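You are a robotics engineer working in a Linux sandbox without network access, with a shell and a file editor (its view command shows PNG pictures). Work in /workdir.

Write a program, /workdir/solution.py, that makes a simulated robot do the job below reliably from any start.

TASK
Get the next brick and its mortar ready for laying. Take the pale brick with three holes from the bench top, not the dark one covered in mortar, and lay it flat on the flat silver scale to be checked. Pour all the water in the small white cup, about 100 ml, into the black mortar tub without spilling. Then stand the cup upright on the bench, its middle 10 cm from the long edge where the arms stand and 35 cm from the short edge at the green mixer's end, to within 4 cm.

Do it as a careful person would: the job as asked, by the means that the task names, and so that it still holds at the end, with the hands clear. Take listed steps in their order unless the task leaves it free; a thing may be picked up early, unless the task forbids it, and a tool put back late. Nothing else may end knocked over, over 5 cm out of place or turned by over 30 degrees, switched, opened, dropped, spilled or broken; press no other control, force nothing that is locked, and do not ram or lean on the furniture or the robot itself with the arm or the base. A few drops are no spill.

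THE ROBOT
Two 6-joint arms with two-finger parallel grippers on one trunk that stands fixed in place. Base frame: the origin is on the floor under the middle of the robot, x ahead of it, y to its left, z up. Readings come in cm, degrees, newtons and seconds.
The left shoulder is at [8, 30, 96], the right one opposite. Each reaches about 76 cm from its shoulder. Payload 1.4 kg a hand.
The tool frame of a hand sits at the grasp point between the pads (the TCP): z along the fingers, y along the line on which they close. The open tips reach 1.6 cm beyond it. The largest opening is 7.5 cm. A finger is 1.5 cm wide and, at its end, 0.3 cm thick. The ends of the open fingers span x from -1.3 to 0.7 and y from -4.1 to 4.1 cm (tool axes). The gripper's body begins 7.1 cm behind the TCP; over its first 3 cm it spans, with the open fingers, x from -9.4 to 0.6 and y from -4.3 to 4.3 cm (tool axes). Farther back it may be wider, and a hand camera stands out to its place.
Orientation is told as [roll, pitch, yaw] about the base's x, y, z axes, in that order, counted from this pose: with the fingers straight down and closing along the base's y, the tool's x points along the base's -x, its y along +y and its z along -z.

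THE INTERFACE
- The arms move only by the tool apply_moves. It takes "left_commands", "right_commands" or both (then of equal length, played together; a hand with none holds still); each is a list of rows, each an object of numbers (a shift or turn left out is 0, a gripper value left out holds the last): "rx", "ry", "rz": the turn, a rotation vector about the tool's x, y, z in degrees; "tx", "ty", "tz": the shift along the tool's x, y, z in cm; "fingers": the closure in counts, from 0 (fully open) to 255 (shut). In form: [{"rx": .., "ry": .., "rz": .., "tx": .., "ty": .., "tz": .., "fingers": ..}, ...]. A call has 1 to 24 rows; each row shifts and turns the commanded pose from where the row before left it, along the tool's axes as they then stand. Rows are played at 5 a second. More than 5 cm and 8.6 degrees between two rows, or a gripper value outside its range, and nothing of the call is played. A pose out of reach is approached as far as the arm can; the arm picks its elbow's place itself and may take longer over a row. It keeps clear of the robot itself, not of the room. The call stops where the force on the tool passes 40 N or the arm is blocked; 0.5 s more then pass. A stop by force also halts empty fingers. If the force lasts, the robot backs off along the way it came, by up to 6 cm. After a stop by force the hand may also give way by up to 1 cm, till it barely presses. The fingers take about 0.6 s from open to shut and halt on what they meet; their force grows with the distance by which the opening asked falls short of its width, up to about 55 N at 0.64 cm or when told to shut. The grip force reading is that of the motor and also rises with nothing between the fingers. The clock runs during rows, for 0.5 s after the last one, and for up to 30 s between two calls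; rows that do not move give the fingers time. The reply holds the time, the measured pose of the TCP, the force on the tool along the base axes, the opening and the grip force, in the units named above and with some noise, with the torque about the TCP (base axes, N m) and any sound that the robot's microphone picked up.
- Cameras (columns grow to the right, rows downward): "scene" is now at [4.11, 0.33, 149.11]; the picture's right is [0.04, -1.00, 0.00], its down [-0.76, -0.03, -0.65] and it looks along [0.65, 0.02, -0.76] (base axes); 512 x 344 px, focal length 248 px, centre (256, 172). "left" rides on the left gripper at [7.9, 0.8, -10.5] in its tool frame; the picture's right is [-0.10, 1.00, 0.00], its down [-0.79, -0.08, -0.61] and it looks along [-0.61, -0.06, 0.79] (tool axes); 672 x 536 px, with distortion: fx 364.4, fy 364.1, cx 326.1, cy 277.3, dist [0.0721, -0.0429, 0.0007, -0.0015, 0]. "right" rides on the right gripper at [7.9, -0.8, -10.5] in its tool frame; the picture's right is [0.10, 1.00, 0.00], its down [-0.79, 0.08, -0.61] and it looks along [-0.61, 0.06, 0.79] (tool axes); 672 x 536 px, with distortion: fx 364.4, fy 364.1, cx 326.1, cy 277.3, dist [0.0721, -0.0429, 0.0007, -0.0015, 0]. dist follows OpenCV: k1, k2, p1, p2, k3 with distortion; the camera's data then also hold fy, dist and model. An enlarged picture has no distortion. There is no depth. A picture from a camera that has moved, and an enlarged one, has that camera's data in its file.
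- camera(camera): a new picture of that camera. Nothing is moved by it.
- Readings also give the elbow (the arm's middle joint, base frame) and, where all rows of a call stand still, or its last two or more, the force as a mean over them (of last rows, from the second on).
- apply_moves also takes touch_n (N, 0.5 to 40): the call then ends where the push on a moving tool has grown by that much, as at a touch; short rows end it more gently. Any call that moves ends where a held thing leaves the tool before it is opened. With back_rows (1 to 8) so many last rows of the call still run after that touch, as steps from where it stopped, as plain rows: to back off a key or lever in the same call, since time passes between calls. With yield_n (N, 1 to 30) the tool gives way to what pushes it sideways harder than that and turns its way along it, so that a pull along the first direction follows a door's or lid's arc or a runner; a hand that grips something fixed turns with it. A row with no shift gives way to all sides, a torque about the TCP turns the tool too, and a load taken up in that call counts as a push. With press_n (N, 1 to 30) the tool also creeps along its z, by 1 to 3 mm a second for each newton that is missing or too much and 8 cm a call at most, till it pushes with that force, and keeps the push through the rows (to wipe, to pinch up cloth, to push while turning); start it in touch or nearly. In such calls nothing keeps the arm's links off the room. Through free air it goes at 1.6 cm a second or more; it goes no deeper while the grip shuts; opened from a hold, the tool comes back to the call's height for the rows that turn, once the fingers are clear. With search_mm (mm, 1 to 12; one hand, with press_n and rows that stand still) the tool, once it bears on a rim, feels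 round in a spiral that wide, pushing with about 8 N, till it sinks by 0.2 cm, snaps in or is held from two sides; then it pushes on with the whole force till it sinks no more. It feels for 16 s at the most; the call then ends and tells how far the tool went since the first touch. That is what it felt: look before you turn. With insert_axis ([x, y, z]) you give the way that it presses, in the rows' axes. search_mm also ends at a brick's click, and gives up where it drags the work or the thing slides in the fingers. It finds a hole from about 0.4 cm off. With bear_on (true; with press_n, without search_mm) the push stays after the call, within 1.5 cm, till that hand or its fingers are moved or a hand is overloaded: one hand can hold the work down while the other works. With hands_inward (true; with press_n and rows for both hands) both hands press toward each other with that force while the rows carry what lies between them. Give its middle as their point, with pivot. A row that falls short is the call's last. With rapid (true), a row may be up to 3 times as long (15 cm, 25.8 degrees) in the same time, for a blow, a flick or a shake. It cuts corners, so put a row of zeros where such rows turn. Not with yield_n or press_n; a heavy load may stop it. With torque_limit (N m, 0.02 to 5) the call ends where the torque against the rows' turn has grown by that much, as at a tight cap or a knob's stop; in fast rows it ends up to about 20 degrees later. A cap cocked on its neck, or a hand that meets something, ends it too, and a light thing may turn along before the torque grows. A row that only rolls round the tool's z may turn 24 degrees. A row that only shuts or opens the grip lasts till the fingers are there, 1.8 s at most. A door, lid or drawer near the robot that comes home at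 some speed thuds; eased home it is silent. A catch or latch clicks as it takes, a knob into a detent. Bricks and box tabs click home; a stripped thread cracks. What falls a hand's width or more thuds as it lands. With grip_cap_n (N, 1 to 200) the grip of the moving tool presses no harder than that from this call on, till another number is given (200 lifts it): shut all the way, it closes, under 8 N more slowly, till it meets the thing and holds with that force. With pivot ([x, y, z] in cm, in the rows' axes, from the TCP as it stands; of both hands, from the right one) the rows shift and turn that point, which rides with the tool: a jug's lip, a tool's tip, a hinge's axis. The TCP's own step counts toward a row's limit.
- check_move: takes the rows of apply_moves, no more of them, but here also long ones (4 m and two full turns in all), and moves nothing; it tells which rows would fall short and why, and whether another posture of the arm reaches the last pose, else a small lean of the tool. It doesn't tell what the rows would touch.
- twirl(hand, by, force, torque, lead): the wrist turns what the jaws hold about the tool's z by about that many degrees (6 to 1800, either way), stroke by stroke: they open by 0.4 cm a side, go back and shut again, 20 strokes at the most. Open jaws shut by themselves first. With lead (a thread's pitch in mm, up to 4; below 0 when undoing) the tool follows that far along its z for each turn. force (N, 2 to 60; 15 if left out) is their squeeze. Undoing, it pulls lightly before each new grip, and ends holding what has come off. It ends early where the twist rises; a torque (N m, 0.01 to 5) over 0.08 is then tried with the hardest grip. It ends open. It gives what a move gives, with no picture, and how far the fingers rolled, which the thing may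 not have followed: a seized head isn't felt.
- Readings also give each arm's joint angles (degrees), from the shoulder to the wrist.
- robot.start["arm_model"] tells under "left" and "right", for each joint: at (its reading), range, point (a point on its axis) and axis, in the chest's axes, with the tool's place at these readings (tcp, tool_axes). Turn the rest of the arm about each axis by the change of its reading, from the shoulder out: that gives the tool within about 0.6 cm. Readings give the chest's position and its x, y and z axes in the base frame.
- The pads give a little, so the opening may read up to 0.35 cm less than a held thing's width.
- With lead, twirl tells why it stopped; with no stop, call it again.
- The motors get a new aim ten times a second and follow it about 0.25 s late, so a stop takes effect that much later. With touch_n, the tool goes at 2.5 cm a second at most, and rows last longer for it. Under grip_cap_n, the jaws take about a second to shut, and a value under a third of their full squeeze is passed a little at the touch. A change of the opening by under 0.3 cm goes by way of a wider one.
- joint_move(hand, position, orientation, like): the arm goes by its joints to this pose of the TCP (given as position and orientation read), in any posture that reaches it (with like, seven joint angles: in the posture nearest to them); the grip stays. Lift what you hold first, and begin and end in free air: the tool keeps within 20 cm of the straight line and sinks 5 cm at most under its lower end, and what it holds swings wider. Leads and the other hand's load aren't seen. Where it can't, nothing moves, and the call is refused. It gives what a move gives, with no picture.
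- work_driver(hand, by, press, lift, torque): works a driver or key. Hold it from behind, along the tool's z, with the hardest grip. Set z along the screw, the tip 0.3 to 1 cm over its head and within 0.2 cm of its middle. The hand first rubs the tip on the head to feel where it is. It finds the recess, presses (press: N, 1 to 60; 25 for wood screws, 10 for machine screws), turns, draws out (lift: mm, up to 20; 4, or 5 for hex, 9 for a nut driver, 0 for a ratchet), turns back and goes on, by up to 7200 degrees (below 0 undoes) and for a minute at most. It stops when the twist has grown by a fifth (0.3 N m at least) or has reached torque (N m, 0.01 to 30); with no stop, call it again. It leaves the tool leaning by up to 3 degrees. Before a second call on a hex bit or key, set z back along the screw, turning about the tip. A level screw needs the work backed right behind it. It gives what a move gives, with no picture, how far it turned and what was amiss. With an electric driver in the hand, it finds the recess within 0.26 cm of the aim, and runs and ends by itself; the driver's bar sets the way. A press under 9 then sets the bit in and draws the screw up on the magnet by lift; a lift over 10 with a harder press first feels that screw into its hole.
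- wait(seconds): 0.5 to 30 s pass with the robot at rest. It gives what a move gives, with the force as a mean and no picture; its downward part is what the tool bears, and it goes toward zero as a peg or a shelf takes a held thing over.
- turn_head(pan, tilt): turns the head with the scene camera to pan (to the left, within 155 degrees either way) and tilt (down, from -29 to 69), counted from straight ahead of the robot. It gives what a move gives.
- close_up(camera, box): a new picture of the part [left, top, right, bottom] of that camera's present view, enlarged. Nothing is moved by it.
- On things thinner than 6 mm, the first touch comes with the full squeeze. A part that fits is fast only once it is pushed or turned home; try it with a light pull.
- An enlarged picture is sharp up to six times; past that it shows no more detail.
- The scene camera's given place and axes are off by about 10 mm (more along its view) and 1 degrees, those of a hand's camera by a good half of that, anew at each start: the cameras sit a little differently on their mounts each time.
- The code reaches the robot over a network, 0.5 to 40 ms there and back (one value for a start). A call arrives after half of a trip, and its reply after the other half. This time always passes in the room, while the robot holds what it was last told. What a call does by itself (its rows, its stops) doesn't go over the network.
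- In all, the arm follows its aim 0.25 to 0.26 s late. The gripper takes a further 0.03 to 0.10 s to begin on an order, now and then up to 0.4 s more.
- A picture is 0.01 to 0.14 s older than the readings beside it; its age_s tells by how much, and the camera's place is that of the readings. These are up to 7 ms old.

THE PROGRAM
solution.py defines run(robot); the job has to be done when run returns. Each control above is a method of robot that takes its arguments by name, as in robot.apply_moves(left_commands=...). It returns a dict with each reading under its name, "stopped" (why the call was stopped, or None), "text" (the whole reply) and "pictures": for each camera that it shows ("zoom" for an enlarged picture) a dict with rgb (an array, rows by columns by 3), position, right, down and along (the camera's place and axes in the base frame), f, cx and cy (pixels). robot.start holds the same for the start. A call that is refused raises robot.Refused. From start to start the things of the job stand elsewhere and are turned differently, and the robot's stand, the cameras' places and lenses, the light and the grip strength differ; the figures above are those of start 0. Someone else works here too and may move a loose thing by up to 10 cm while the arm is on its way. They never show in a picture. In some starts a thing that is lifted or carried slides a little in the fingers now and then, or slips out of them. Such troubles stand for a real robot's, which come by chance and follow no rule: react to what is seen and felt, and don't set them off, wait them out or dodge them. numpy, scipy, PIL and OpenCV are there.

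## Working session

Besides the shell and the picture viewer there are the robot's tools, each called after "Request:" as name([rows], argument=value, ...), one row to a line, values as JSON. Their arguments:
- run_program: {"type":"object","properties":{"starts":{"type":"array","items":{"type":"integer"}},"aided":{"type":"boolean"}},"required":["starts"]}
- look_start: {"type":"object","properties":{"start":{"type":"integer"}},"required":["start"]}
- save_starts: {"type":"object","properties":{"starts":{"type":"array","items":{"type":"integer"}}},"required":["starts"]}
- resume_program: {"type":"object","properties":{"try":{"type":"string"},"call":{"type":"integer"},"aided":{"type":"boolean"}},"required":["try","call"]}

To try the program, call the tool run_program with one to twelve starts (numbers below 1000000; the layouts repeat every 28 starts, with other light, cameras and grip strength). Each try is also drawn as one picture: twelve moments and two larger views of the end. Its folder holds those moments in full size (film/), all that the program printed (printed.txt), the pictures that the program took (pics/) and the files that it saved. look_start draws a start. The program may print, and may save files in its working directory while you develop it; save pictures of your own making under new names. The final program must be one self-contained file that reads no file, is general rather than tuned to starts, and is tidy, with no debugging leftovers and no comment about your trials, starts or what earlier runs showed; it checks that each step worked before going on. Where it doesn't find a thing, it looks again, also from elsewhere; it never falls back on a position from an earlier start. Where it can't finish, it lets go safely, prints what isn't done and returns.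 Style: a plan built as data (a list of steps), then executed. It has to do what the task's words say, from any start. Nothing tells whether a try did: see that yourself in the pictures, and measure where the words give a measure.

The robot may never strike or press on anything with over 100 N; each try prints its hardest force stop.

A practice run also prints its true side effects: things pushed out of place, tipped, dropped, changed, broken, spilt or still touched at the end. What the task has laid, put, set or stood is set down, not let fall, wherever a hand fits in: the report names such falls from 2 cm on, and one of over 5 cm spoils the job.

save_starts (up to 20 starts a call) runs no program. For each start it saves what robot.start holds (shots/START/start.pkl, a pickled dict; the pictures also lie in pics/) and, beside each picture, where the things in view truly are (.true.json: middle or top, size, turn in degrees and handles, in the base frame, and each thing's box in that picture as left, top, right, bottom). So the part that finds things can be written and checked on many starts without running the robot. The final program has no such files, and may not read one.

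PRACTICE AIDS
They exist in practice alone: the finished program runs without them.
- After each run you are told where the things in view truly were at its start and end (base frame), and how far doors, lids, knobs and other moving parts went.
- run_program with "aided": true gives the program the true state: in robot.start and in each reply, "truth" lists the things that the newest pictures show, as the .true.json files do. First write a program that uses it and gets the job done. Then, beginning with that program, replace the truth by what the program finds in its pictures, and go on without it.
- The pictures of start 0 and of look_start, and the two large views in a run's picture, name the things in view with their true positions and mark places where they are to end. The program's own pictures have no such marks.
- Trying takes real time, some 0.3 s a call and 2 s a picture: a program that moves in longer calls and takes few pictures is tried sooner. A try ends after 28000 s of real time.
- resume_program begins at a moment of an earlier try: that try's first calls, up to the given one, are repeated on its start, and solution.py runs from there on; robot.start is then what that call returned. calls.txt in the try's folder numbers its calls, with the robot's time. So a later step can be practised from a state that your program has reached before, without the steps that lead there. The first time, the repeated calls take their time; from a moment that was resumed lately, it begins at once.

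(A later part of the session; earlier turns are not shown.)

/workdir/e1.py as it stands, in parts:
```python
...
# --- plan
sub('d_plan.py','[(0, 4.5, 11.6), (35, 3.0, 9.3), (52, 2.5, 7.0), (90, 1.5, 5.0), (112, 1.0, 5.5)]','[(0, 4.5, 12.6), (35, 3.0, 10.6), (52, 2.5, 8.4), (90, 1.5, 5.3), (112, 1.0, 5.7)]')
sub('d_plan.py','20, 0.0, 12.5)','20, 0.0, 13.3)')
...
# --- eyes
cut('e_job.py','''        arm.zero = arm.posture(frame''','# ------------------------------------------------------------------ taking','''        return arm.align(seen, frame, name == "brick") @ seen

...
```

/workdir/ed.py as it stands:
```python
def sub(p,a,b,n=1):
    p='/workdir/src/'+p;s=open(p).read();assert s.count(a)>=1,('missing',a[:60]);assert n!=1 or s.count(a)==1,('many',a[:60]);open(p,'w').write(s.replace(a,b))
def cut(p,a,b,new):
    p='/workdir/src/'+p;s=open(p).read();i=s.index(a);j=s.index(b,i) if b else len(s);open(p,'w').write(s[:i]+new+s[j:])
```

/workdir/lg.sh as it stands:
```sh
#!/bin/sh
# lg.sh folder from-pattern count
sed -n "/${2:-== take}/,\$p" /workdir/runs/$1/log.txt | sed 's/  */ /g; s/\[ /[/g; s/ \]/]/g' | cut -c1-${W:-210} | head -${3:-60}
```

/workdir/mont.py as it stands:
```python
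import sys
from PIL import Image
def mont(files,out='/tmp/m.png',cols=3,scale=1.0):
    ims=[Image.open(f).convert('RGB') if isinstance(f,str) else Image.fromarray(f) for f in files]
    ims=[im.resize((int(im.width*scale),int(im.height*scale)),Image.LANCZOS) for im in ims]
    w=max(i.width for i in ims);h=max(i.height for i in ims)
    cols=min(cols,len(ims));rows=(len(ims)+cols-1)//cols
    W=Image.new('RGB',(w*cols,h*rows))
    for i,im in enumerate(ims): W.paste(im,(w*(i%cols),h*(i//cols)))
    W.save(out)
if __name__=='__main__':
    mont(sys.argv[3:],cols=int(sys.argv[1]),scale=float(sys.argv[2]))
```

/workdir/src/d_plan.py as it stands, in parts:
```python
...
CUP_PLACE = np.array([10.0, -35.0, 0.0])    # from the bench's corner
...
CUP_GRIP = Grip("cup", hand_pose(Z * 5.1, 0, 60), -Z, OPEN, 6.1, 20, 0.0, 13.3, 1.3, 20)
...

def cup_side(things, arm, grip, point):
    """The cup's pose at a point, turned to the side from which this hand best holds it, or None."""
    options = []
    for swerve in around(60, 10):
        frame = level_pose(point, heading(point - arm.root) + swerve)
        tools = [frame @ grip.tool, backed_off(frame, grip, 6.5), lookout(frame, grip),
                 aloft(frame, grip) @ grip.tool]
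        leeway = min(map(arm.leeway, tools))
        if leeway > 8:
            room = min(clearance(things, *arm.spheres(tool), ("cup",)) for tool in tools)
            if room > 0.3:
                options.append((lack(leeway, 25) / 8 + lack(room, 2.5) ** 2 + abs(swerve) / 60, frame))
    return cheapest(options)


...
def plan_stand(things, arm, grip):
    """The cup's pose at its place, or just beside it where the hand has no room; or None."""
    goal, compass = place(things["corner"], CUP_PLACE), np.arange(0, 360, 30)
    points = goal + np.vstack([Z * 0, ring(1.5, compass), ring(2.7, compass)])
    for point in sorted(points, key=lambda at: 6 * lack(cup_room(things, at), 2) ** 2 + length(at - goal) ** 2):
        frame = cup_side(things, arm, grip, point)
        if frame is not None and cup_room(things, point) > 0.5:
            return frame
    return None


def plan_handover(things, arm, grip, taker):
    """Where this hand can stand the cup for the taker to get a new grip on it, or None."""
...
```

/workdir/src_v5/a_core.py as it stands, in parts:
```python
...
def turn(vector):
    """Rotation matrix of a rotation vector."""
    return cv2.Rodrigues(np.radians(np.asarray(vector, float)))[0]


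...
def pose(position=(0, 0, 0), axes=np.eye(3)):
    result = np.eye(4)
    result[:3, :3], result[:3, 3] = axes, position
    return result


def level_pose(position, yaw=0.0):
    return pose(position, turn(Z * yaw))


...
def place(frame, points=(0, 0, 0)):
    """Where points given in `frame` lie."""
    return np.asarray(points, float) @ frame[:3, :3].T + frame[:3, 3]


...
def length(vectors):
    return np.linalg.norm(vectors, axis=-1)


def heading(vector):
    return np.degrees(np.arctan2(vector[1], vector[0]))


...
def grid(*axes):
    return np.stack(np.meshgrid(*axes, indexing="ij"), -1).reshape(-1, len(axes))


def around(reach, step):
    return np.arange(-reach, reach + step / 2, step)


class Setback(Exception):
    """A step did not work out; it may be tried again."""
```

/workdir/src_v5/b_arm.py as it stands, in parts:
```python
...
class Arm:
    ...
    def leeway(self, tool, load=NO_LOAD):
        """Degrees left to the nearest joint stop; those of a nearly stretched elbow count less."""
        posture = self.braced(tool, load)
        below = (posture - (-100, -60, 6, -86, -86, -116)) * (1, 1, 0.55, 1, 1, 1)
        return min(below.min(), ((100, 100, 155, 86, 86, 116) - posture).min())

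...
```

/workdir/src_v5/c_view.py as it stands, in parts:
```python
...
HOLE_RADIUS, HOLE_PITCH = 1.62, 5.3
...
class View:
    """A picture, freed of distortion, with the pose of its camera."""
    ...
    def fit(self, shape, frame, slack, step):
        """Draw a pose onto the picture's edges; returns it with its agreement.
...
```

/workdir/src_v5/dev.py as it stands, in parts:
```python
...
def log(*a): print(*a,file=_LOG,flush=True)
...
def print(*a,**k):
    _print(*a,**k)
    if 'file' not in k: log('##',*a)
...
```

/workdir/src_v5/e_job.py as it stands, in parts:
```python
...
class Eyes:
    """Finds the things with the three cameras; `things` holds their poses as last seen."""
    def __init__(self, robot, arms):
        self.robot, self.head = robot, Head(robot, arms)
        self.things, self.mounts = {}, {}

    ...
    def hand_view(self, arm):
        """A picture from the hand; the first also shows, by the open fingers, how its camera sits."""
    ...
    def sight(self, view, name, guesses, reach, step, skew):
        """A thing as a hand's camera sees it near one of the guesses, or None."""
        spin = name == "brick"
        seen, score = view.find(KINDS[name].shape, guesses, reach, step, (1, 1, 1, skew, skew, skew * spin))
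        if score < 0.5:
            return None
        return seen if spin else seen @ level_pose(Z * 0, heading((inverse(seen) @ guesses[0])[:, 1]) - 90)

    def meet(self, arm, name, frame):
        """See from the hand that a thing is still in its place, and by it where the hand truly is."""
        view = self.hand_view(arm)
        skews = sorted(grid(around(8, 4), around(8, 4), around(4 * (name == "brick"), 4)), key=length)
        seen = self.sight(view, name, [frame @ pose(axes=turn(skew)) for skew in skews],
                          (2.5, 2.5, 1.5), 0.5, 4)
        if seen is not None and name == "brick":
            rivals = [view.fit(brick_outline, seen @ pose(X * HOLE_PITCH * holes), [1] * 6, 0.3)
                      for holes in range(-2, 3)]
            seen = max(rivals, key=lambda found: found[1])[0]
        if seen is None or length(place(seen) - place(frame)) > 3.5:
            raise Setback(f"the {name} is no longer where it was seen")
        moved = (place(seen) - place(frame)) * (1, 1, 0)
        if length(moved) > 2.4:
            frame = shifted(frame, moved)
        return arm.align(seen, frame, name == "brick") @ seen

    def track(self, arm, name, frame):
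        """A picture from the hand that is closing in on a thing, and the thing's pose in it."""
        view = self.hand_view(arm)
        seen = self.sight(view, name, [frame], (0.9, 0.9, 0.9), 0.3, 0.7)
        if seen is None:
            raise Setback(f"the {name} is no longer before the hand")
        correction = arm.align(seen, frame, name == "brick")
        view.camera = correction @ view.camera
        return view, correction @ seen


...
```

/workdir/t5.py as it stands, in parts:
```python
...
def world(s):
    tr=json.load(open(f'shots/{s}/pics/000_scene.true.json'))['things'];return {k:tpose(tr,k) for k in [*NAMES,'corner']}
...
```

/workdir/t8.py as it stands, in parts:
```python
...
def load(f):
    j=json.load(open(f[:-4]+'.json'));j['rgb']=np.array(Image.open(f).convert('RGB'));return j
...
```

```bash
cd /workdir && W=150 ./lg.sh 053_start242 "== take cup" 32 | grep -v "find h"; P=runs/053_start242/pics; f=$(ls $P/*left.png | sed -n 2,9p); echo $f; python3 mont.py 4 0.52 $f
```

```text
== take cup left w6.1 [0. 0. 5.1] lean 60.0 roll 0.0 [45.83 9.56 88.] yaw -27.2 up [0. 0.]
 mv l 101.0 p [39.22 13.19 101.83] dq [0.4 0.3 -0.1 0.3 -0.3 -0.2] F [5.4, -2.6, 2.4] gap 7.52 lee 37 
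 zero [-0.98 -0.97 -0.4 -0.26 -0.29 -0.19] [-0.21 -0.69 0.92]
 mv l 104.5 p [40.92 12.21 96.56] dq [-0.1 -0. -0.7 1. 0.2 0.2] F [0.2, -1.0, 2.0] gap 7.52 lee 32 
 track [-6.23 -0.06 8.83] lean 59.7 roll -0.1 [-0.93 -2.65 0.21 0.88 -0.39 -0.16]
 mv l 106.8 p [43.42 10.85 94.32] dq [-0.1 -0.3 -0.1 1.4 0.2 0.3] F [-5.4, 3.0, -0.3] gap 7.52 lee 36 
 track [-2.97 0.12 6.03] lean 58.9 roll -0.0 [-0.77 -2.58 0.78 0.43 -0.24 -0.18]
 mv l 109.0 p [43.86 10.72 94.45] dq [-0. -0.2 0.2 0.7 0.2 0.1] F [-2.3, 2.0, 0.2] gap 7.52 lee 37 
 track [-2.34 0.18 6.46] lean 60.2 roll 0.2 [-0.63 -2.4 0.53 0.65 -0.21 -0.12]
 mv l 111.1 p [44.77 10.22 93.76] dq [0. -0.5 0.5 0.7 0.1 -0.2] F [-2.3, 2.3, 0.0] gap 7.52 lee 38 
 mv l 112.7 p [45.8 9.69 93.27] dq [0.2 -0.4 0.3 0.9 -0.2 -0.5] F [-3.3, 1.8, 0.4] gap 7.52 lee 40 
 mv l 114.1 p [46.03 9.39 92.93] dq [0.1 -0.4 0.4 0.8 0. -0.2] F [-3.7, 3.0, 0.7] gap 7.52 lee 41 
 track [0.07 0.08 4.77] lean 59.9 roll -0.3 [-0.41 -2.22 0.76 0.39 -0.18 0.05]
 mv l 117.7 p [46.11 9.49 92.77] dq [0. -0.4 0.3 0.5 0. -0.1] F [-2.4, 1.6, 1.7] gap 5.97 lee 41 
 SLID cup [0.08 -0.05 4.81] lean 60.5 roll -0.6 t 117.7 at [46.01 9.61 87.96] 
 mv l 122.0 p [45.87 9.78 104.38] dq [0.2 1.3 0.6 1.1 -0.1 -0.2] F [-0.5, 0.4, -4.3] gap 6.04 lee 48 
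 SLID cup [-0.39 -0.05 5.69] lean 51.0 roll -0.0 t 122.0 at [46.79 9.29 98.77] 
 mv l 124.7 p [45.45 9.81 107.8] dq [0.3 -0.1 1.1 0.5 -0.4 -0.2] F [-2.7, 2.9, -4.0] gap 6.04 lee 40 
 held cup [-0.37 -0.05 5.68] lean 50.8 roll 0.0 t 124.7 at [45.93 9.58 102.13] 
 mv l 127.0 p [45.59 9.78 107.1] dq [0.3 -0.2 0.9 0.8 -0.4 -0.] F [0.0, 0.9, -0.5] gap 6.04 lee 39 
 held cup [-0.38 -0.06 5.68] lean 51.0 roll 0.1 t 127.0 at [45.93 9.65 101.41] 
 stays 0.00 seen 0.65
runs/053_start242/pics/088_left.png runs/053_start242/pics/090_left.png runs/053_start242/pics/093_left.png runs/053_start242/pics/095_left.png runs/053_start242/pics/100_left.png runs/053_start242/pics/102_left.png runs/053_start242/pics/105_left.png runs/053_start242/pics/107_left.png
```

View /tmp/m.png

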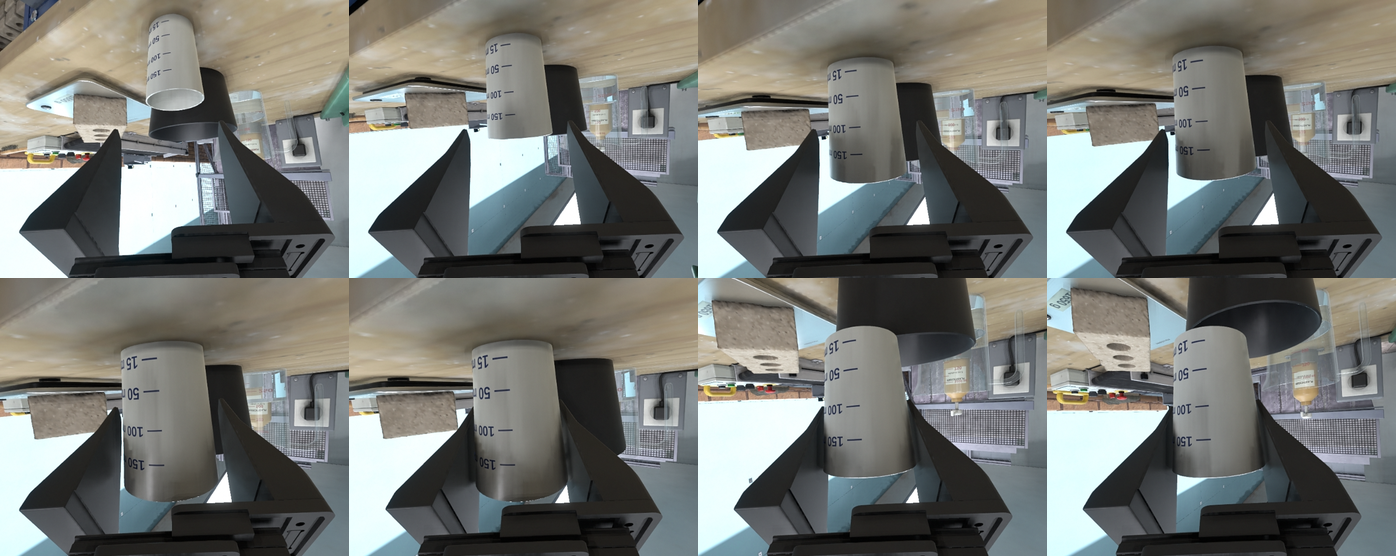

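```bash
cd /workdir && python3 - <<'E'
from ed import *
sub('d_plan.py','''np.arange(0, 360, 30)
    points = goal''','''np.arange(0, 360, 30)
    if arm.leeway(level_pose(goal, heading(goal - arm.root)) @ grip.tool) < 10:
        return None
    points = goal''')
E
./build.sh; cat > t26.py <<'E'
from t5 import *
for cx in (32.5,37.5):
  for gy in (15,20,25,40):
    th=world(2);th['corner']=level_pose((cx,gy+35,88));goal=place(th['corner'],CUP_PLACE)
    o=[]
    for a in arms:
        f=plan_stand(th,a,CUP_GRIP);o.append((round(a.leeway(level_pose(goal, heading(goal - a.root)) @ CUP_GRIP.tool)),None if f is None else round(float(length(place(f)-goal)),1)))
    h=plan_handover(th,arms[1],CUP_GRIP,arms[0])
    print(goal,o,place(h))
E
python3 t26.py; grep -l "== put" runs/0[3-5]*/log.txt | while read f; do n=$(grep "== take cup" $f | awk '{print $4}' | uniq | wc -l); [ $n -gt 1 ] && echo $f; done
```

```text
[42.5 15.  88. ] [(28, 0.0), (41, 0.0)] [39.5  0.  88. ]
[42.5 20.  88. ] [(24, 0.0), (33, 0.0)] [39.5  1.  88. ]
[42.5 25.  88. ] [(22, 0.0), (23, 2.7)] [39.5  2.  88. ]
[42.5 40.  88. ] [(24, 0.0), (-3, None)] [39.5  1.  88. ]
[47.5 15.  88. ] [(38, 0.0), (35, 0.0)] [44.5  0.  88. ]
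[47.5 20.  88. ] [(34, 0.0), (26, 1.5)] [44.5  1.  88. ]
[47.5 25.  88. ] [(32, 0.0), (13, None)] [44.5  2.  88. ]
[47.5 40.  88. ] [(34, 0.0), (-3, None)] [44.5  1.  88. ]
runs/031_start119/log.txt
```

```bash
cd /workdir && python3 - <<'E'
from ed import *
sub('d_plan.py','''    if arm.leeway(level_pose(goal, heading(goal - arm.root)) @ grip.tool) < 10:''','''    if cup_side(things, arm, grip, goal, least_room=-np.inf) is None:''')
sub('d_plan.py','def cup_side(things, arm, grip, point):','def cup_side(things, arm, grip, point, least_room=0.3):')
sub('d_plan.py','''            if room > 0.3:''','''            if room > least_room:''')
sub('d_plan.py','''or just beside it where the hand has no room; or None.''','''or just beside it where there is no room; None if out of reach.''')
E
./build.sh; python3 t26.py
```

```text
[42.5 15.  88. ] [(28, 0.0), (41, 0.0)] [39.5  0.  88. ]
[42.5 20.  88. ] [(24, 0.0), (33, 0.0)] [39.5  1.  88. ]
[42.5 25.  88. ] [(22, 0.0), (23, None)] [39.5  2.  88. ]
[42.5 40.  88. ] [(24, 0.0), (-3, None)] [39.5  1.  88. ]
[47.5 15.  88. ] [(38, 0.0), (35, 0.0)] [44.5  0.  88. ]
[47.5 20.  88. ] [(34, 0.0), (26, None)] [44.5  1.  88. ]
[47.5 25.  88. ] [(32, 0.0), (13, None)] [44.5  2.  88. ]
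[47.5 40.  88. ] [(34, 0.0), (-3, None)] [44.5  1.  88. ]
```

Request:
run_program(starts=[267,295,246,254,244,245,247,248])

```text
start 267: the program ran to its end; ended at 269 s after 193 calls; force stops 0; side effects: none; picture: runs/054_start267/film.png
truly, at the start (base frame, cm): chipped brick middle [44.5, -52.8, 90.8], turned -115.0 degrees; kitchen scale middle [56.0, -29.6, 88.9], turned -90.0 degrees; dosing cup middle [42.5, 1.0, 92.3], turned 75.0 degrees; mortar tub middle [60.0, -9.6, 92.8], turned -90.0 degrees; bench front strip top [50.5, -28.0, 88.0], turned -90.0 degrees; gauging trowel middle [48.0, -80.5, 90.8], turned -90.0 degrees; kitchen scale tare button middle [47.3, -36.1, 89.9], slid to -0.0 (shut 0.0, open 0.2); top tool chest drawer middle [55.2, 11.5, 64.6], slid to 0.0 (shut 0.0, open 37.5)
truly, at the end (base frame, cm): chipped brick middle [55.9, -29.3, 92.6], turned -90.0 degrees; kitchen scale middle [56.0, -29.6, 88.9], turned -90.0 degrees; dosing cup middle [48.0, 18.7, 92.3], turned 87.0 degrees; mortar tub middle [60.0, -9.6, 92.8], turned -90.0 degrees; bench front strip top [50.5, -28.0, 88.0], turned -90.0 degrees; gauging trowel middle [48.0, -80.5, 90.8], turned -90.0 degrees; kitchen scale tare button middle [47.3, -36.1, 89.9], slid to -0.0 (shut 0.0, open 0.2)
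truly, parts that move: kitchen scale tare button slides from 0 (shut) to 2 (open) mm: -0 at the start, -0 to -0 on the way, -0 at the end; top tool chest drawer slides from 0 (shut) to 375 (open) mm: 0 at the start, 0 to 0 on the way, 0 at the end; mixer switch turns from -60 (shut) to 60 (open) degrees: -60 at the start, -60 to -60 on the way, -60 at the end; belt start button slides from 0 (shut) to 4 (open) mm: -0 at the start, -0 to -0 on the way, -0 at the end; belt stop button slides from 0 (shut) to 4 (open) mm: -0 at the start, -0 to -0 on the way, -0 at the end; belt direction switch turns from -35 (shut) to 35 (open) degrees: -35 at the start, -35 to -35 on the way, -35 at the end; belt speed switch turns from -35 (shut) to 35 (open) degrees: -35 at the start, -35 to -35 on the way, -35 at the end; emergency stop slides from 0 (shut) to 7 (open) mm: 0 at the start, 0 to 0 on the way, 0 at the end
stand the cup upright at its place: the cup is no longer where it was seen
All done.

start 295: the program ran to its end; ended at 286 s after 194 calls; force stops 0; side effects: none; picture: runs/054_start295/film.png
truly, at the start (base frame, cm): chipped brick middle [44.5, -52.8, 90.8], turned -115.0 degrees; kitchen scale middle [56.0, -29.6, 88.9], turned -90.0 degrees; dosing cup middle [42.5, 1.0, 92.3], turned 75.0 degrees; mortar tub middle [60.0, -9.6, 92.8], turned -90.0 degrees; bench front strip top [50.5, -28.0, 88.0], turned -90.0 degrees; gauging trowel middle [48.0, -80.5, 90.8], turned -90.0 degrees; kitchen scale tare button middle [47.3, -36.1, 89.9], slid to -0.0 (shut 0.0, open 0.2); top tool chest drawer middle [55.2, 11.5, 64.6], slid to 0.0 (shut 0.0, open 37.5)
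truly, at the end (base frame, cm): chipped brick middle [56.1, -29.3, 92.6], turned -90.0 degrees; kitchen scale middle [56.0, -29.6, 88.9], turned -90.0 degrees; dosing cup middle [44.8, 0.9, 92.3], turned 64.0 degrees; mortar tub middle [60.0, -9.6, 92.8], turned -90.0 degrees; bench front strip top [50.5, -28.0, 88.0], turned -90.0 degrees; gauging trowel middle [48.0, -80.5, 90.8], turned -90.0 degrees; kitchen scale tare button middle [47.3, -36.1, 89.9], slid to -0.0 (shut 0.0, open 0.2)
truly, parts that move: kitchen scale tare button slides from 0 (shut) to 2 (open) mm: -0 at the start, -0 to -0 on the way, -0 at the end; top tool chest drawer slides from 0 (shut) to 375 (open) mm: 0 at the start, 0 to 0 on the way, 0 at the end; mixer switch turns from -60 (shut) to 60 (open) degrees: -60 at the start, -60 to -60 on the way, -60 at the end; belt start button slides from 0 (shut) to 4 (open) mm: -0 at the start, -0 to -0 on the way, -0 at the end; belt stop button slides from 0 (shut) to 4 (open) mm: -0 at the start, -0 to -0 on the way, -0 at the end; belt direction switch turns from -35 (shut) to 35 (open) degrees: -35 at the start, -35 to -35 on the way, -35 at the end; belt speed switch turns from -35 (shut) to 35 (open) degrees: -35 at the start, -35 to -35 on the way, -35 at the end; emergency stop slides from 0 (shut) to 7 (open) mm: 0 at the start, 0 to 0 on the way, 0 at the end
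stand the cup upright at its place: the cup is no longer where it was seen
stand the cup upright at its place: the cup is no longer where it was seen
stand the cup upright at its place: the cup is no longer where it was seen
stand the cup upright at its place: the cup is no longer where it was seen
stand the cup upright at its place: the cup is no longer where it was seen
stand the cup upright at its place: the cup is no longer where it was seen
stand the cup upright at its place: the cup is no longer where it was seen
stand the cup upright at its place: the cup is no longer where it was seen
Not done: stand the cup upright at its place; see that the brick still lies on the scale

start 246: the program ran to its end; ended at 189 s after 135 calls; force stops 0; side effects: none; picture: runs/054_start246/film.png
truly, at the start (base frame, cm): chipped brick middle [42.8, -46.7, 90.8], turned 93.0 degrees; kitchen scale middle [56.0, -25.1, 88.9], turned -90.0 degrees; dosing cup middle [42.2, -7.8, 92.3], turned -7.0 degrees; mortar tub middle [60.0, -5.1, 92.8], turned -90.0 degrees; bench front strip top [50.5, -23.0, 88.0], turned -90.0 degrees; gauging trowel middle [48.0, -75.5, 90.8], turned -90.0 degrees; top tool chest drawer middle [55.2, 16.5, 64.6], slid to 0.0 (shut 0.0, open 37.5)
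truly, at the end (base frame, cm): chipped brick middle [56.6, -25.3, 92.6], turned 90.0 degrees; kitchen scale middle [56.0, -25.1, 88.9], turned -90.0 degrees; dosing cup middle [47.2, 25.3, 92.3], turned 34.0 degrees; mortar tub middle [60.0, -5.1, 92.8], turned -90.0 degrees; bench front strip top [50.5, -23.0, 88.0], turned -90.0 degrees; gauging trowel middle [48.0, -75.5, 90.8], turned -90.0 degrees; kitchen scale tare button middle [47.3, -31.6, 89.9], slid to -0.0 (shut 0.0, open 0.2)
truly, parts that move: top tool chest drawer slides from 0 (shut) to 375 (open) mm: 0 at the start, 0 to 0 on the way, 0 at the end; kitchen scale tare button slides from 0 (shut) to 2 (open) mm: -0 at the start, -0 to -0 on the way, -0 at the end; belt start button slides from 0 (shut) to 4 (open) mm: -0 at the start, -0 to -0 on the way, -0 at the end; belt stop button slides from 0 (shut) to 4 (open) mm: -0 at the start, -0 to -0 on the way, -0 at the end; belt direction switch turns from -35 (shut) to 35 (open) degrees: -35 at the start, -35 to -35 on the way, -35 at the end; belt speed switch turns from -35 (shut) to 35 (open) degrees: -35 at the start, -35 to -35 on the way, -35 at the end; emergency stop slides from 0 (shut) to 7 (open) mm: 0 at the start, 0 to 0 on the way, 0 at the end; feed power switch turns from 0 (shut) to 90 (open) degrees: 90 at the start, 90 to 90 on the way, 90 at the end
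All done.

start 254: the program ran to its end; ended at 194 s after 136 calls; force stops 0; side effects: none; picture: runs/054_start254/film.png
truly, at the start (base frame, cm): chipped brick middle [46.2, -54.2, 90.8], turned 72.0 degrees; kitchen scale middle [56.0, -30.4, 88.9], turned -90.0 degrees; dosing cup middle [42.5, -9.5, 92.3], turned -38.0 degrees; mortar tub middle [60.0, -10.4, 92.8], turned -90.0 degrees; bench front strip top [50.5, -33.0, 88.0], turned -90.0 degrees; gauging trowel middle [48.0, -85.5, 90.8], turned -90.0 degrees; kitchen scale tare button middle [47.3, -36.9, 89.9], slid to -0.0 (shut 0.0, open 0.2); top tool chest drawer middle [55.2, 6.5, 64.6], slid to 0.0 (shut 0.0, open 37.5)
truly, at the end (base frame, cm): chipped brick middle [56.5, -30.5, 92.6], turned 89.0 degrees; kitchen scale middle [56.0, -30.4, 88.9], turned -90.0 degrees; dosing cup middle [47.4, 15.0, 92.3], turned -49.0 degrees; mortar tub middle [60.0, -10.4, 92.8], turned -90.0 degrees; bench front strip top [50.5, -33.0, 88.0], turned -90.0 degrees; gauging trowel middle [48.0, -85.5, 90.8], turned -90.0 degrees; kitchen scale tare button middle [47.3, -36.9, 89.9], slid to -0.0 (shut 0.0, open 0.2)
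truly, parts that move: kitchen scale tare button slides from 0 (shut) to 2 (open) mm: -0 at the start, -0 to -0 on the way, -0 at the end; top tool chest drawer slides from 0 (shut) to 375 (open) mm: 0 at the start, 0 to 0 on the way, 0 at the end; mixer switch turns from -60 (shut) to 60 (open) degrees: -60 at the start, -60 to -60 on the way, -60 at the end; belt start button slides from 0 (shut) to 4 (open) mm: -0 at the start, -0 to -0 on the way, -0 at the end; belt stop button slides from 0 (shut) to 4 (open) mm: -0 at the start, -0 to -0 on the way, -0 at the end; belt direction switch turns from -35 (shut) to 35 (open) degrees: -35 at the start, -35 to -35 on the way, -35 at the end; belt speed switch turns from -35 (shut) to 35 (open) degrees: -35 at the start, -35 to -35 on the way, -35 at the end; emergency stop slides from 0 (shut) to 7 (open) mm: 0 at the start, 0 to 0 on the way, 0 at the end
All done.

start 244: the program ran to its end; ended at 192 s after 136 calls; force stops 0; side effects: none; picture: runs/054_start244/film.png
truly, at the start (base frame, cm): chipped brick middle [54.6, -41.6, 90.8], turned -157.0 degrees; kitchen scale middle [56.2, -18.7, 88.9], turned -166.0 degrees; dosing cup middle [45.0, 5.4, 92.3], turned -90.0 degrees; mortar tub middle [60.0, 7.4, 92.8], turned -90.0 degrees; bench front strip top [50.5, -33.0, 88.0], turned -90.0 degrees; gauging trowel middle [48.0, -85.5, 90.8], turned -90.0 degrees; top tool chest drawer middle [55.2, 6.5, 64.6], slid to 0.0 (shut 0.0, open 37.5); belt start button middle [70.4, -65.6, 94.3], slid to -0.0 (shut 0.0, open 0.4); belt stop button middle [70.4, -72.2, 94.3], slid to -0.0 (shut 0.0, open 0.4)
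truly, at the end (base frame, cm): chipped brick middle [56.0, -18.4, 92.6], turned -166.0 degrees; kitchen scale middle [56.2, -18.7, 88.9], turned -166.0 degrees; dosing cup middle [47.8, 14.5, 92.3], turned -76.0 degrees; mortar tub middle [60.0, 7.4, 92.8], turned -90.0 degrees; bench front strip top [50.5, -33.0, 88.0], turned -90.0 degrees; gauging trowel middle [48.0, -85.5, 90.8], turned -90.0 degrees
truly, parts that move: top tool chest drawer slides from 0 (shut) to 375 (open) mm: 0 at the start, 0 to 0 on the way, 0 at the end; belt start button slides from 0 (shut) to 4 (open) mm: -0 at the start, -0 to -0 on the way, -0 at the end; belt stop button slides from 0 (shut) to 4 (open) mm: -0 at the start, -0 to -0 on the way, -0 at the end; mixer switch turns from -60 (shut) to 60 (open) degrees: -60 at the start, -60 to -60 on the way, -60 at the end; kitchen scale tare button slides from 0 (shut) to 2 (open) mm: -0 at the start, -0 to -0 on the way, -0 at the end; belt direction switch turns from -35 (shut) to 35 (open) degrees: -35 at the start, -35 to -35 on the way, -35 at the end; belt speed switch turns from -35 (shut) to 35 (open) degrees: -35 at the start, -35 to -35 on the way, -35 at the end; emergency stop slides from 0 (shut) to 7 (open) mm: 0 at the start, 0 to 0 on the way, 0 at the end
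All done.

start 245: the program ran to its end; ended at 195 s after 135 calls; force stops 0; side effects: none; picture: runs/054_start245/film.png
truly, at the start (base frame, cm): chipped brick middle [53.1, -43.1, 90.8], turned -168.0 degrees; kitchen scale middle [51.9, -21.8, 88.9], turned 89.0 degrees; dosing cup middle [43.3, 0.2, 92.3], turned -86.0 degrees; mortar tub middle [60.0, 0.9, 92.8], turned -90.0 degrees; bench front strip top [50.5, -28.0, 88.0], turned -90.0 degrees; gauging trowel middle [48.0, -80.5, 90.8], turned -90.0 degrees; top tool chest drawer middle [55.2, 11.5, 64.6], slid to 0.0 (shut 0.0, open 37.5)
truly, at the end (base frame, cm): chipped brick middle [52.6, -22.2, 92.6], turned 169.0 degrees; kitchen scale middle [51.9, -21.8, 88.9], turned 89.0 degrees; dosing cup middle [47.1, 20.6, 92.3], turned -59.0 degrees; mortar tub middle [60.0, 0.9, 92.8], turned -90.0 degrees; gauging trowel middle [48.0, -80.5, 90.8], turned -90.0 degrees
truly, parts that move: top tool chest drawer slides from 0 (shut) to 375 (open) mm: 0 at the start, 0 to 0 on the way, 0 at the end; mixer switch turns from -60 (shut) to 60 (open) degrees: -60 at the start, -60 to -60 on the way, -60 at the end; kitchen scale tare button slides from 0 (shut) to 2 (open) mm: -0 at the start, -0 to -0 on the way, -0 at the end; belt start button slides from 0 (shut) to 4 (open) mm: -0 at the start, -0 to -0 on the way, -0 at the end; belt direction switch turns from -35 (shut) to 35 (open) degrees: -35 at the start, -35 to -35 on the way, -35 at the end; belt speed switch turns from -35 (shut) to 35 (open) degrees: -35 at the start, -35 to -35 on the way, -35 at the end; emergency stop slides from 0 (shut) to 7 (open) mm: 0 at the start, 0 to 0 on the way, 0 at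 the end; feed power switch turns from 0 (shut) to 90 (open) degrees: 90 at the start, 90 to 90 on the way, 90 at the end
All done.

start 247: the program ran to its end; ended at 212 s after 144 calls; force stops 0; side effects: none; picture: runs/054_start247/film.png
truly, at the start (base frame, cm): chipped brick middle [58.6, -32.8, 90.8], turned 25.0 degrees; kitchen scale middle [56.0, -13.3, 88.9], turned -90.0 degrees; dosing cup middle [45.0, 4.7, 92.3], turned -90.0 degrees; mortar tub middle [60.0, 6.7, 92.8], turned -90.0 degrees; bench front strip top [50.5, -33.0, 88.0], turned -90.0 degrees; top tool chest drawer middle [55.2, 6.5, 64.6], slid to 0.0 (shut 0.0, open 37.5)
truly, at the end (base frame, cm): chipped brick middle [55.5, -12.8, 92.6], turned -9.0 degrees; kitchen scale middle [56.0, -13.3, 88.9], turned -90.0 degrees; dosing cup middle [47.4, 14.9, 92.3], turned -61.0 degrees; mortar tub middle [60.0, 6.7, 92.8], turned -90.0 degrees; bench front strip top [50.5, -33.0, 88.0], turned -90.0 degrees; gauging trowel middle [48.0, -85.5, 90.8], turned -90.0 degrees
truly, parts that move: top tool chest drawer slides from 0 (shut) to 375 (open) mm: 0 at the start, 0 to 0 on the way, 0 at the end; mixer switch turns from -60 (shut) to 60 (open) degrees: -60 at the start, -60 to -60 on the way, -60 at the end; kitchen scale tare button slides from 0 (shut) to 2 (open) mm: -0 at the start, -0 to -0 on the way, -0 at the end; belt direction switch turns from -35 (shut) to 35 (open) degrees: -35 at the start, -35 to -35 on the way, -35 at the end; belt speed switch turns from -35 (shut) to 35 (open) degrees: -35 at the start, -35 to -35 on the way, -35 at the end; emergency stop slides from 0 (shut) to 7 (open) mm: 0 at the start, 0 to 0 on the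 way, 0 at the end; second tool chest drawer slides from 0 (shut) to 375 (open) mm: 0 at the start, 0 to 0 on the way, 0 at the end; mixer paddle turns from 0 (shut) to 360 (open) degrees: -0 at the start, -0 to -0 on the way, -0 at the end
lay the pale brick flat on the scale: the brick is no longer before the hand
All done.

start 248: the program ran to its end; ended at 192 s after 135 calls; force stops 0; side effects: none; picture: runs/054_start248/film.png
truly, at the start (base frame, cm): chipped brick middle [49.9, -48.1, 90.8], turned -180.0 degrees; kitchen scale middle [48.8, -30.0, 88.9], turned -87.0 degrees; dosing cup middle [39.7, 1.2, 92.3], turned -141.0 degrees; mortar tub middle [55.0, -5.3, 92.8], turned -90.0 degrees; bench front strip top [45.5, -33.0, 88.0], turned -90.0 degrees; gauging trowel middle [43.0, -85.5, 90.8], turned -90.0 degrees; top tool chest drawer middle [50.2, 6.5, 64.6], slid to 0.0 (shut 0.0, open 37.5); mixing bowl middle [74.0, 36.0, 96.5], turned -90.0 degrees; mixer paddle middle [74.0, 36.0, 97.7], turned to -0.0 degrees (shut 0.0, open 360.0)
truly, at the end (base frame, cm): chipped brick middle [49.2, -29.7, 92.6], turned 153.0 degrees; kitchen scale middle [48.8, -30.0, 88.9], turned -87.0 degrees; dosing cup middle [42.9, 14.8, 92.3], turned -115.0 degrees; mortar tub middle [55.0, -5.3, 92.8], turned -90.0 degrees; gauging trowel middle [43.0, -85.5, 90.8], turned -90.0 degrees; kitchen scale tare button middle [40.4, -36.9, 89.9], slid to -0.0 (shut 0.0, open 0.2); belt start button middle [65.4, -65.6, 94.3], slid to -0.0 (shut 0.0, open 0.4)
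truly, parts that move: top tool chest drawer slides from 0 (shut) to 375 (open) mm: 0 at the start, 0 to 0 on the way, 0 at the end; mixer paddle turns from 0 (shut) to 360 (open) degrees: -0 at the start, -0 to -0 on the way, -0 at the end; mixer switch turns from -60 (shut) to 60 (open) degrees: -60 at the start, -60 to -60 on the way, -60 at the end; kitchen scale tare button slides from 0 (shut) to 2 (open) mm: -0 at the start, -0 to -0 on the way, -0 at the end; belt start button slides from 0 (shut) to 4 (open) mm: -0 at the start, -0 to -0 on the way, -0 at the end; belt direction switch turns from -35 (shut) to 35 (open) degrees: -35 at the start, -35 to -35 on the way, -35 at the end; belt stop button slides from 0 (shut) to 4 (open) mm: -0 at the start, -0 to -0 on the way, -0 at the end; belt speed switch turns from -35 (shut) to 35 (open) degrees: -35 at the start, -35 to -35 on the way, -35 at the end
All done.
```

```bash
cd /workdir && W=150 ./lg.sh 054_start295 "== take cup left" 200 | grep -E "find h|take|zero|glance" | head -14; echo;  W=150 ./lg.sh 054_start267 "== take cup left" 200 | grep -E "find h|take|zero|glance|track" | head -16; a=$(ls runs/054_start295/pics/*left.png | sed -n 2,3p); b=$(ls runs/054_start267/pics/*left.png | sed -n 2,3p); echo $a $b; python3 mont.py 2 0.9 $a $b
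```

```text
== take cup left w6.1 [0. 0. 5.1] lean 60.0 roll 0.0 [44.73 0.92 88.] yaw -36.9 up [0. 0.]
 find h fingers 0.88 [39.46 5.56 101.42] yaw 143.2 up [30.5 -23.1]
 find h cup 0.86 [44.31 3.64 85.78] yaw -36.7 up [2.5 -3.6]
 zero [0. 0. 0. 0. 0. 0.] [-0. -0. 0.]
 glance cup True [44.73 0.94 88.] yaw 38.9 up [0. 0.]
 glance cup True [44.72 0.93 88.] yaw 38.9 up [0. 0.]
 glance tub True [59.81 -9.48 88.] yaw 0.0 up [0. 0.]
== take cup left w6.1 [0. 0. 5.1] lean 60.0 roll 0.0 [44.72 0.93 88.] yaw -36.9 up [0. 0.]
 find h cup 0.86 [44.17 3.65 85.83] yaw -36.7 up [3.9 -4.1]
 zero [0. 0. 0. 0. 0. 0.] [-0. 0. -0.]
 glance cup True [44.72 0.93 88.] yaw 38.9 up [0. 0.]
 glance cup True [44.72 0.93 88.] yaw 38.9 up [0. 0.]
 glance tub True [59.81 -9.48 88.] yaw 0.0 up [0. 0.]
== take cup left w6.1 [0. 0. 5.1] lean 60.0 roll 0.0 [44.72 0.93 88.] yaw -36.9 up [0. 0.]

== take cup left w6.1 [0. 0. 5.1] lean 60.0 roll 0.0 [44.39 1.01 88.] yaw -37.1 up [0. 0.]
 find h fingers 0.90 [37.84 5.81 103.14] yaw 142.8 up [30.6 -23.2]
 find h cup 0.86 [44.05 3.73 85.75] yaw -37.0 up [3.6 -3.5]
 zero [0. 0. 0. 0. 0. 0.] [0. 0. 0.]
 glance cup True [44.4 0.99 88.] yaw 38.8 up [0. 0.]
 glance cup True [44.39 1. 88.] yaw 38.8 up [0. 0.]
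 glance tub True [59.76 -9.52 88.] yaw 0.0 up [0. 0.]
== take cup left w6.1 [0. 0. 5.1] lean 60.0 roll 0.0 [44.39 1. 88.] yaw -37.1 up [0. 0.]
 find h cup 0.85 [44.07 3.63 85.76] yaw -37.0 up [3.4 -3.3]
 zero [0.3 -4.66 2.11 -1. -0.2 0.67] [-0.69 0.64 1.89]
 find h cup 0.84 [45.23 2.54 87.51] yaw -36.5 up [1.1 -0.6]
 track [-7.16 0.07 8.94] lean 60.0 roll 0.1 [0.54 -8.04 3.16 1.91 -0.19 0.33]
 find h cup 0.90 [44.29 2.98 88.89] yaw -36.4 up [1.4 -0.8]
 track [-3.25 0.3 5.38] lean 59.3 roll 0.3 [0.9 -7.42 4.12 1.06 0.02 0.11]
 find h cup 0.91 [44.08 3.43 88.08] yaw -36.0 up [2. -1.3]
 track [-2.03 0.26 6.64] lean 60.6 roll 0.3 [0.96 -6.71 3.25 1.65 0.18 -0.09]
runs/054_start295/pics/161_left.png runs/054_start295/pics/170_left.png runs/054_start267/pics/168_left.png runs/054_start267/pics/177_left.png
```

View /tmp/m.png

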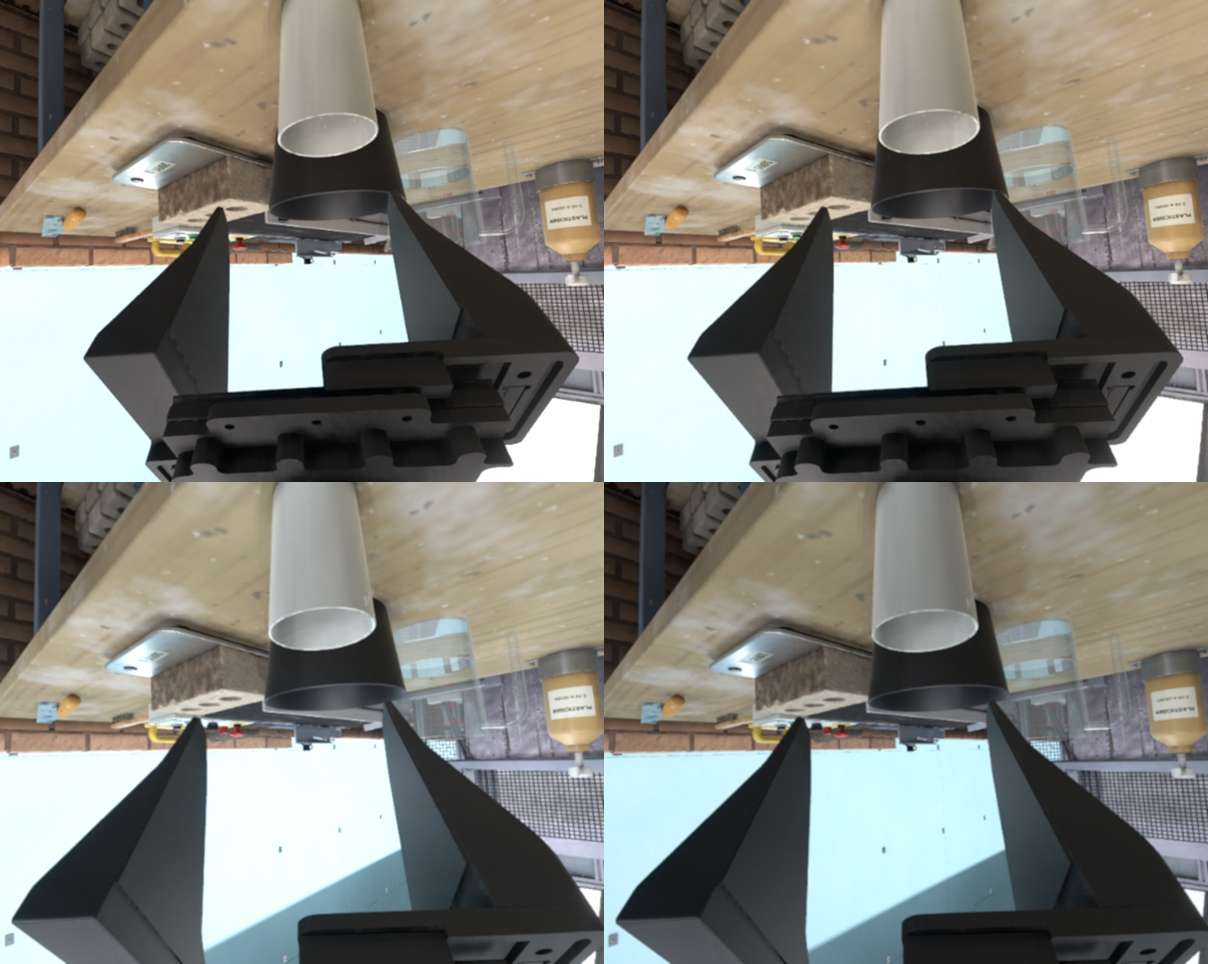

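```bash
cd /workdir && cat off.py | cut -c1-220; cat > t27.py <<'E'
import re,glob,numpy as np
num=lambda s:np.array(list(map(float,re.findall(r'-?\d+\.?\d*',s))))
rows={}
for f in sorted(glob.glob('runs/0[3-5]*/log.txt')):
    st=int(f.split('start')[1].split('/')[0]);seen=set();L=open(f).read().split('\n')
    for i,l in enumerate(L):
        m=re.match(r'== take (\w+) (\w+) .*roll \S+ (\[.*?\])',l)
        if m and m[2] not in seen:
            for l2 in L[i+1:i+6]:
                k=re.match(r'\s+find h (brick|cup) (\S+) (\[.*?\])',l2)
                if k and float(k[2])>.6:
                    seen.add(m[2]);d=num(k[3])-num(m[3]);rows.setdefault((m[2],m[1],st%28),[]).append(d);break
for side in('left','right'):
    print(side,'; '.join(f"{k[2]}{k[1][0]}: "+'/'.join('%.1f'%np.linalg.norm(d) for d in v[-4:]) for k,v in sorted(rows.items()) if k[0]==side))
E
python3 t27.py
```

```text
import pickle,glob,types,time,sys,os
import numpy as np
from mont import mont
src=''.join(open(f).read() for f in sorted(glob.glob('/workdir/src/[a-z]_*.py')))
exec(src)
np.set_printoptions(precision=2,suppress=True,linewidth=220)
def datasets(pat='runs/*/data.pkl'):
    for f in sorted(glob.glob('/workdir/'+pat)):
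        yield f.split('/')[-2],pickle.load(open(f,'rb'))
NAMES=dict(brick='chipped brick',scale='kitchen scale',cup='dosing cup',tub='mortar tub')
def tpose(tr,name):
    if name=='corner':
        t=[t for t in tr if t['name']=='bench front strip'][0];return level_pose(np.array(t['top'])+(-13,83,0))
    t=[t for t in tr if t['name']==NAMES[name]]
    if not t: return None
    t=t[0];return level_pose([*t['centre'][:2],t['foot_top_z'][0]],t['yaw']+(90 if name=='scale' else 0))
def overlay(v,items,base=None):
    im=np.clip(v.rgb,0,255).astype(np.uint8).copy()
    im[v.clear==0]=im[v.clear==0]//2+np.array([0,0,60],np.uint8)
    for shape,T in items:
        for p in v.project(place(T,v.outline(shape,T)[:,0])):
            if np.abs(p).max()<3000: cv2.circle(im,tuple(int(round(x*16)) for x in p),16,(255,0,0),-1,cv2.LINE_AA,4)
    return im
wrapped=lambda a,p=360:(a+p/2)%p-p/2
left 0c: 0.5/0.5/0.4/0.7; 1c: 1.5/1.5; 3c: 1.8/1.8; 4c: 0.8/0.8/0.8; 5c: 1.8/1.9/1.7; 6c: 1.1/1.0/1.1/1.1; 7c: 1.0/0.9/0.7; 8c: 0.5/0.5/0.6; 9c: 0.6/0.8/0.7/0.5; 10c: 1.4/1.4; 11c: 1.1/1.2/1.2; 12c: 2.1/2.2/1.9; 13c: 1.4/1.1; 14c: 1.4/1.3; 15c: 3.5/3.5; 16c: 0.7/0.6/0.7/0.8; 17c: 1.8/1.9; 18c: 1.6/1.5/1.7/1.5; 19c: 0.9/1.0; 20c: 1.5/1.3; 21c: 2.7/2.6; 22c: 1.6/1.4; 23c: 1.8/1.8; 24c: 1.7/1.5; 25c: 1.4; 26c: 0.8; 27c: 1.0
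right 0b: 0.7/0.5/0.6/0.4; 1b: 0.8/0.9/0.9; 2b: 1.2/0.8/0.9/0.9; 3b: 1.9/1.8/1.9/1.8; 4b: 0.3/0.3/0.4/0.3; 5b: 1.0/0.8/0.8; 6b: 0.3/0.7/0.4/0.5; 7b: 1.0/1.2/1.2/0.9; 8b: 0.8/1.0/1.1; 9b: 0.9/0.7/0.9/0.9; 10b: 0.5/0.3; 11b: 0.7/0.4/0.6; 12b: 0.5/0.7/0.8; 13b: 0.8/0.7/0.9; 14b: 1.7/1.6; 15b: 0.4/0.4/0.3/0.4; 16b: 0.5/0.6/0.5/0.7; 17b: 1.3/1.6; 18b: 1.4/1.4/1.4; 19b: 0.4/0.4; 20b: 0.4/0.6; 21b: 1.0/0.9; 22b: 0.5/0.5; 23b: 1.4/1.2; 24b: 0.5/0.2; 25b: 0.5; 26b: 0.8; 27b: 1.1
```

```bash
cd /workdir && python3 - <<'E'
from ed import *
cut('e_job.py','    def meet(self','    def track(self','''    def meet(self, arm, name, frame):
        """See from the hand that a thing is still in its place, and by it where the hand truly is.

        A large miss counts as the arm's own error only if it comes again after the head has looked anew.
        """
        view = self.hand_view(arm)
        skews = sorted(grid(around(8, 4), around(8, 4), around(4 * (name == "brick"), 4)), key=length)
        seen = self.sight(view, name, [frame @ pose(axes=turn(skew)) for skew in skews],
                          (4.8, 4.8, 3.6), 0.6, 4)
        if seen is not None:
            if name == "brick":
                rivals = [view.fit(brick_outline, seen @ pose(X * HOLE_PITCH * holes), [1] * 6, 0.3)
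                          for holes in range(-2, 3)]
                seen = max(rivals, key=lambda found: found[1])[0]
            miss, earlier = place(seen) - place(frame), self.misses.pop(arm, 0)
            if length(miss) < 2.6 or length(miss - earlier) < 1.2:
                return arm.align(seen, frame, name == "brick") @ seen
            self.misses[arm] = miss
        raise Setback(f"the {name} is not where the hand expects it")

''')
sub('e_job.py','self.things, self.mounts = {}, {}','self.things, self.mounts, self.misses = {}, {}, {}')
E
grep -n "def track" -B3 -A2 src/e_job.py; cat > t28.py <<'E'
from off import *
import re,json
from PIL import Image
from multiprocessing import Pool
cv2.setNumThreads(1)
num=lambda s:np.array(list(map(float,re.findall(r'-?\d+\.?\d*',s))))
cases=[]
for f in sorted(glob.glob('runs/05[1-4]*/log.txt')):
    d=os.path.dirname(f);seen=set();L=open(f).read().split('\n')
    for i,l in enumerate(L):
        m=re.match(r'== take (\w+) (\w+) .*roll \S+ (\[.*?\]) yaw (\S+)',l)
        if m and m[2] not in seen:
            seen.add(m[2])
            k=[re.match(r'\s+find h (brick|cup) (\S+) (\[.*?\])',x) for x in L[i+1:i+5]];k=[x for x in k if x]
            if k and float(k[0][2])>.6 and '##' not in L[i+5]:
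                cases.append((sorted(glob.glob(f'{d}/pics/*{m[2]}.png'))[1],m[1],num(m[3]),float(m[4]),num(k[0][3])))
def one(c):
    f,name,p,yaw,got=c
    pic=json.load(open(f[:-3]+'json'));pic['rgb']=np.array(Image.open(f).convert('RGB'))
    v=View(pic)
    e=Eyes.__new__(Eyes);e.hand_view=lambda a:v;out=[]
    rng=np.random.default_rng(len(f)+int(abs(yaw)*10))
    res=[]
    class A:
        def align(s,seen,*a): res.append(seen);return pose()
    arm=A()
    for k in range(3):
        d=rng.normal(size=3)*(1,1,.7);d*=(0 if k==0 else 4.8)/length(d)
        e.misses={};fr=level_pose(got+d,yaw);t=time.process_time()
        try: r=place(e.meet(arm,name,fr))
        except Setback: r=place(fr)+e.misses[arm] if arm in e.misses else np.full(3,np.nan)
        out.append(r);t=time.process_time()-t
    return name,length(out[0]-got),length(out[1]-out[0]),length(out[2]-out[0]),t,f
if __name__=='__main__':
    R=Pool().map(one,cases)
    for n in('brick','cup'):
        a=np.array([r[1:5] for r in R if r[0]==n]);print(n,len(a),np.nanmedian(a,0),np.nanmax(a,0),np.isnan(a).sum(0))
    for r in R:
        if not max(r[2:4])<.6 or np.isnan(r[1:4]).any(): print(np.array(r[1:4]),r[0],r[5])
E
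nproc; time python3 t28.py
```

```text
156-            self.misses[arm] = miss
157-        raise Setback(f"the {name} is not where the hand expects it")
158-
159:    def track(self, arm, name, frame):
160-        """A picture from the hand that is closing in on a thing, and the thing's pose in it."""
161-        view = self.hand_view(arm)
2
brick 41 [0.67 0.02 0.02 3.83] [2.04 0.27 0.21 7.91] [0 0 0 0]
cup 40 [0.68 0.02 0.02 0.97] [1.48 0.53 0.29 1.48] [0 0 0 0]
real	5m17.051s
user	9m34.293s
sys	0m33.963s
```

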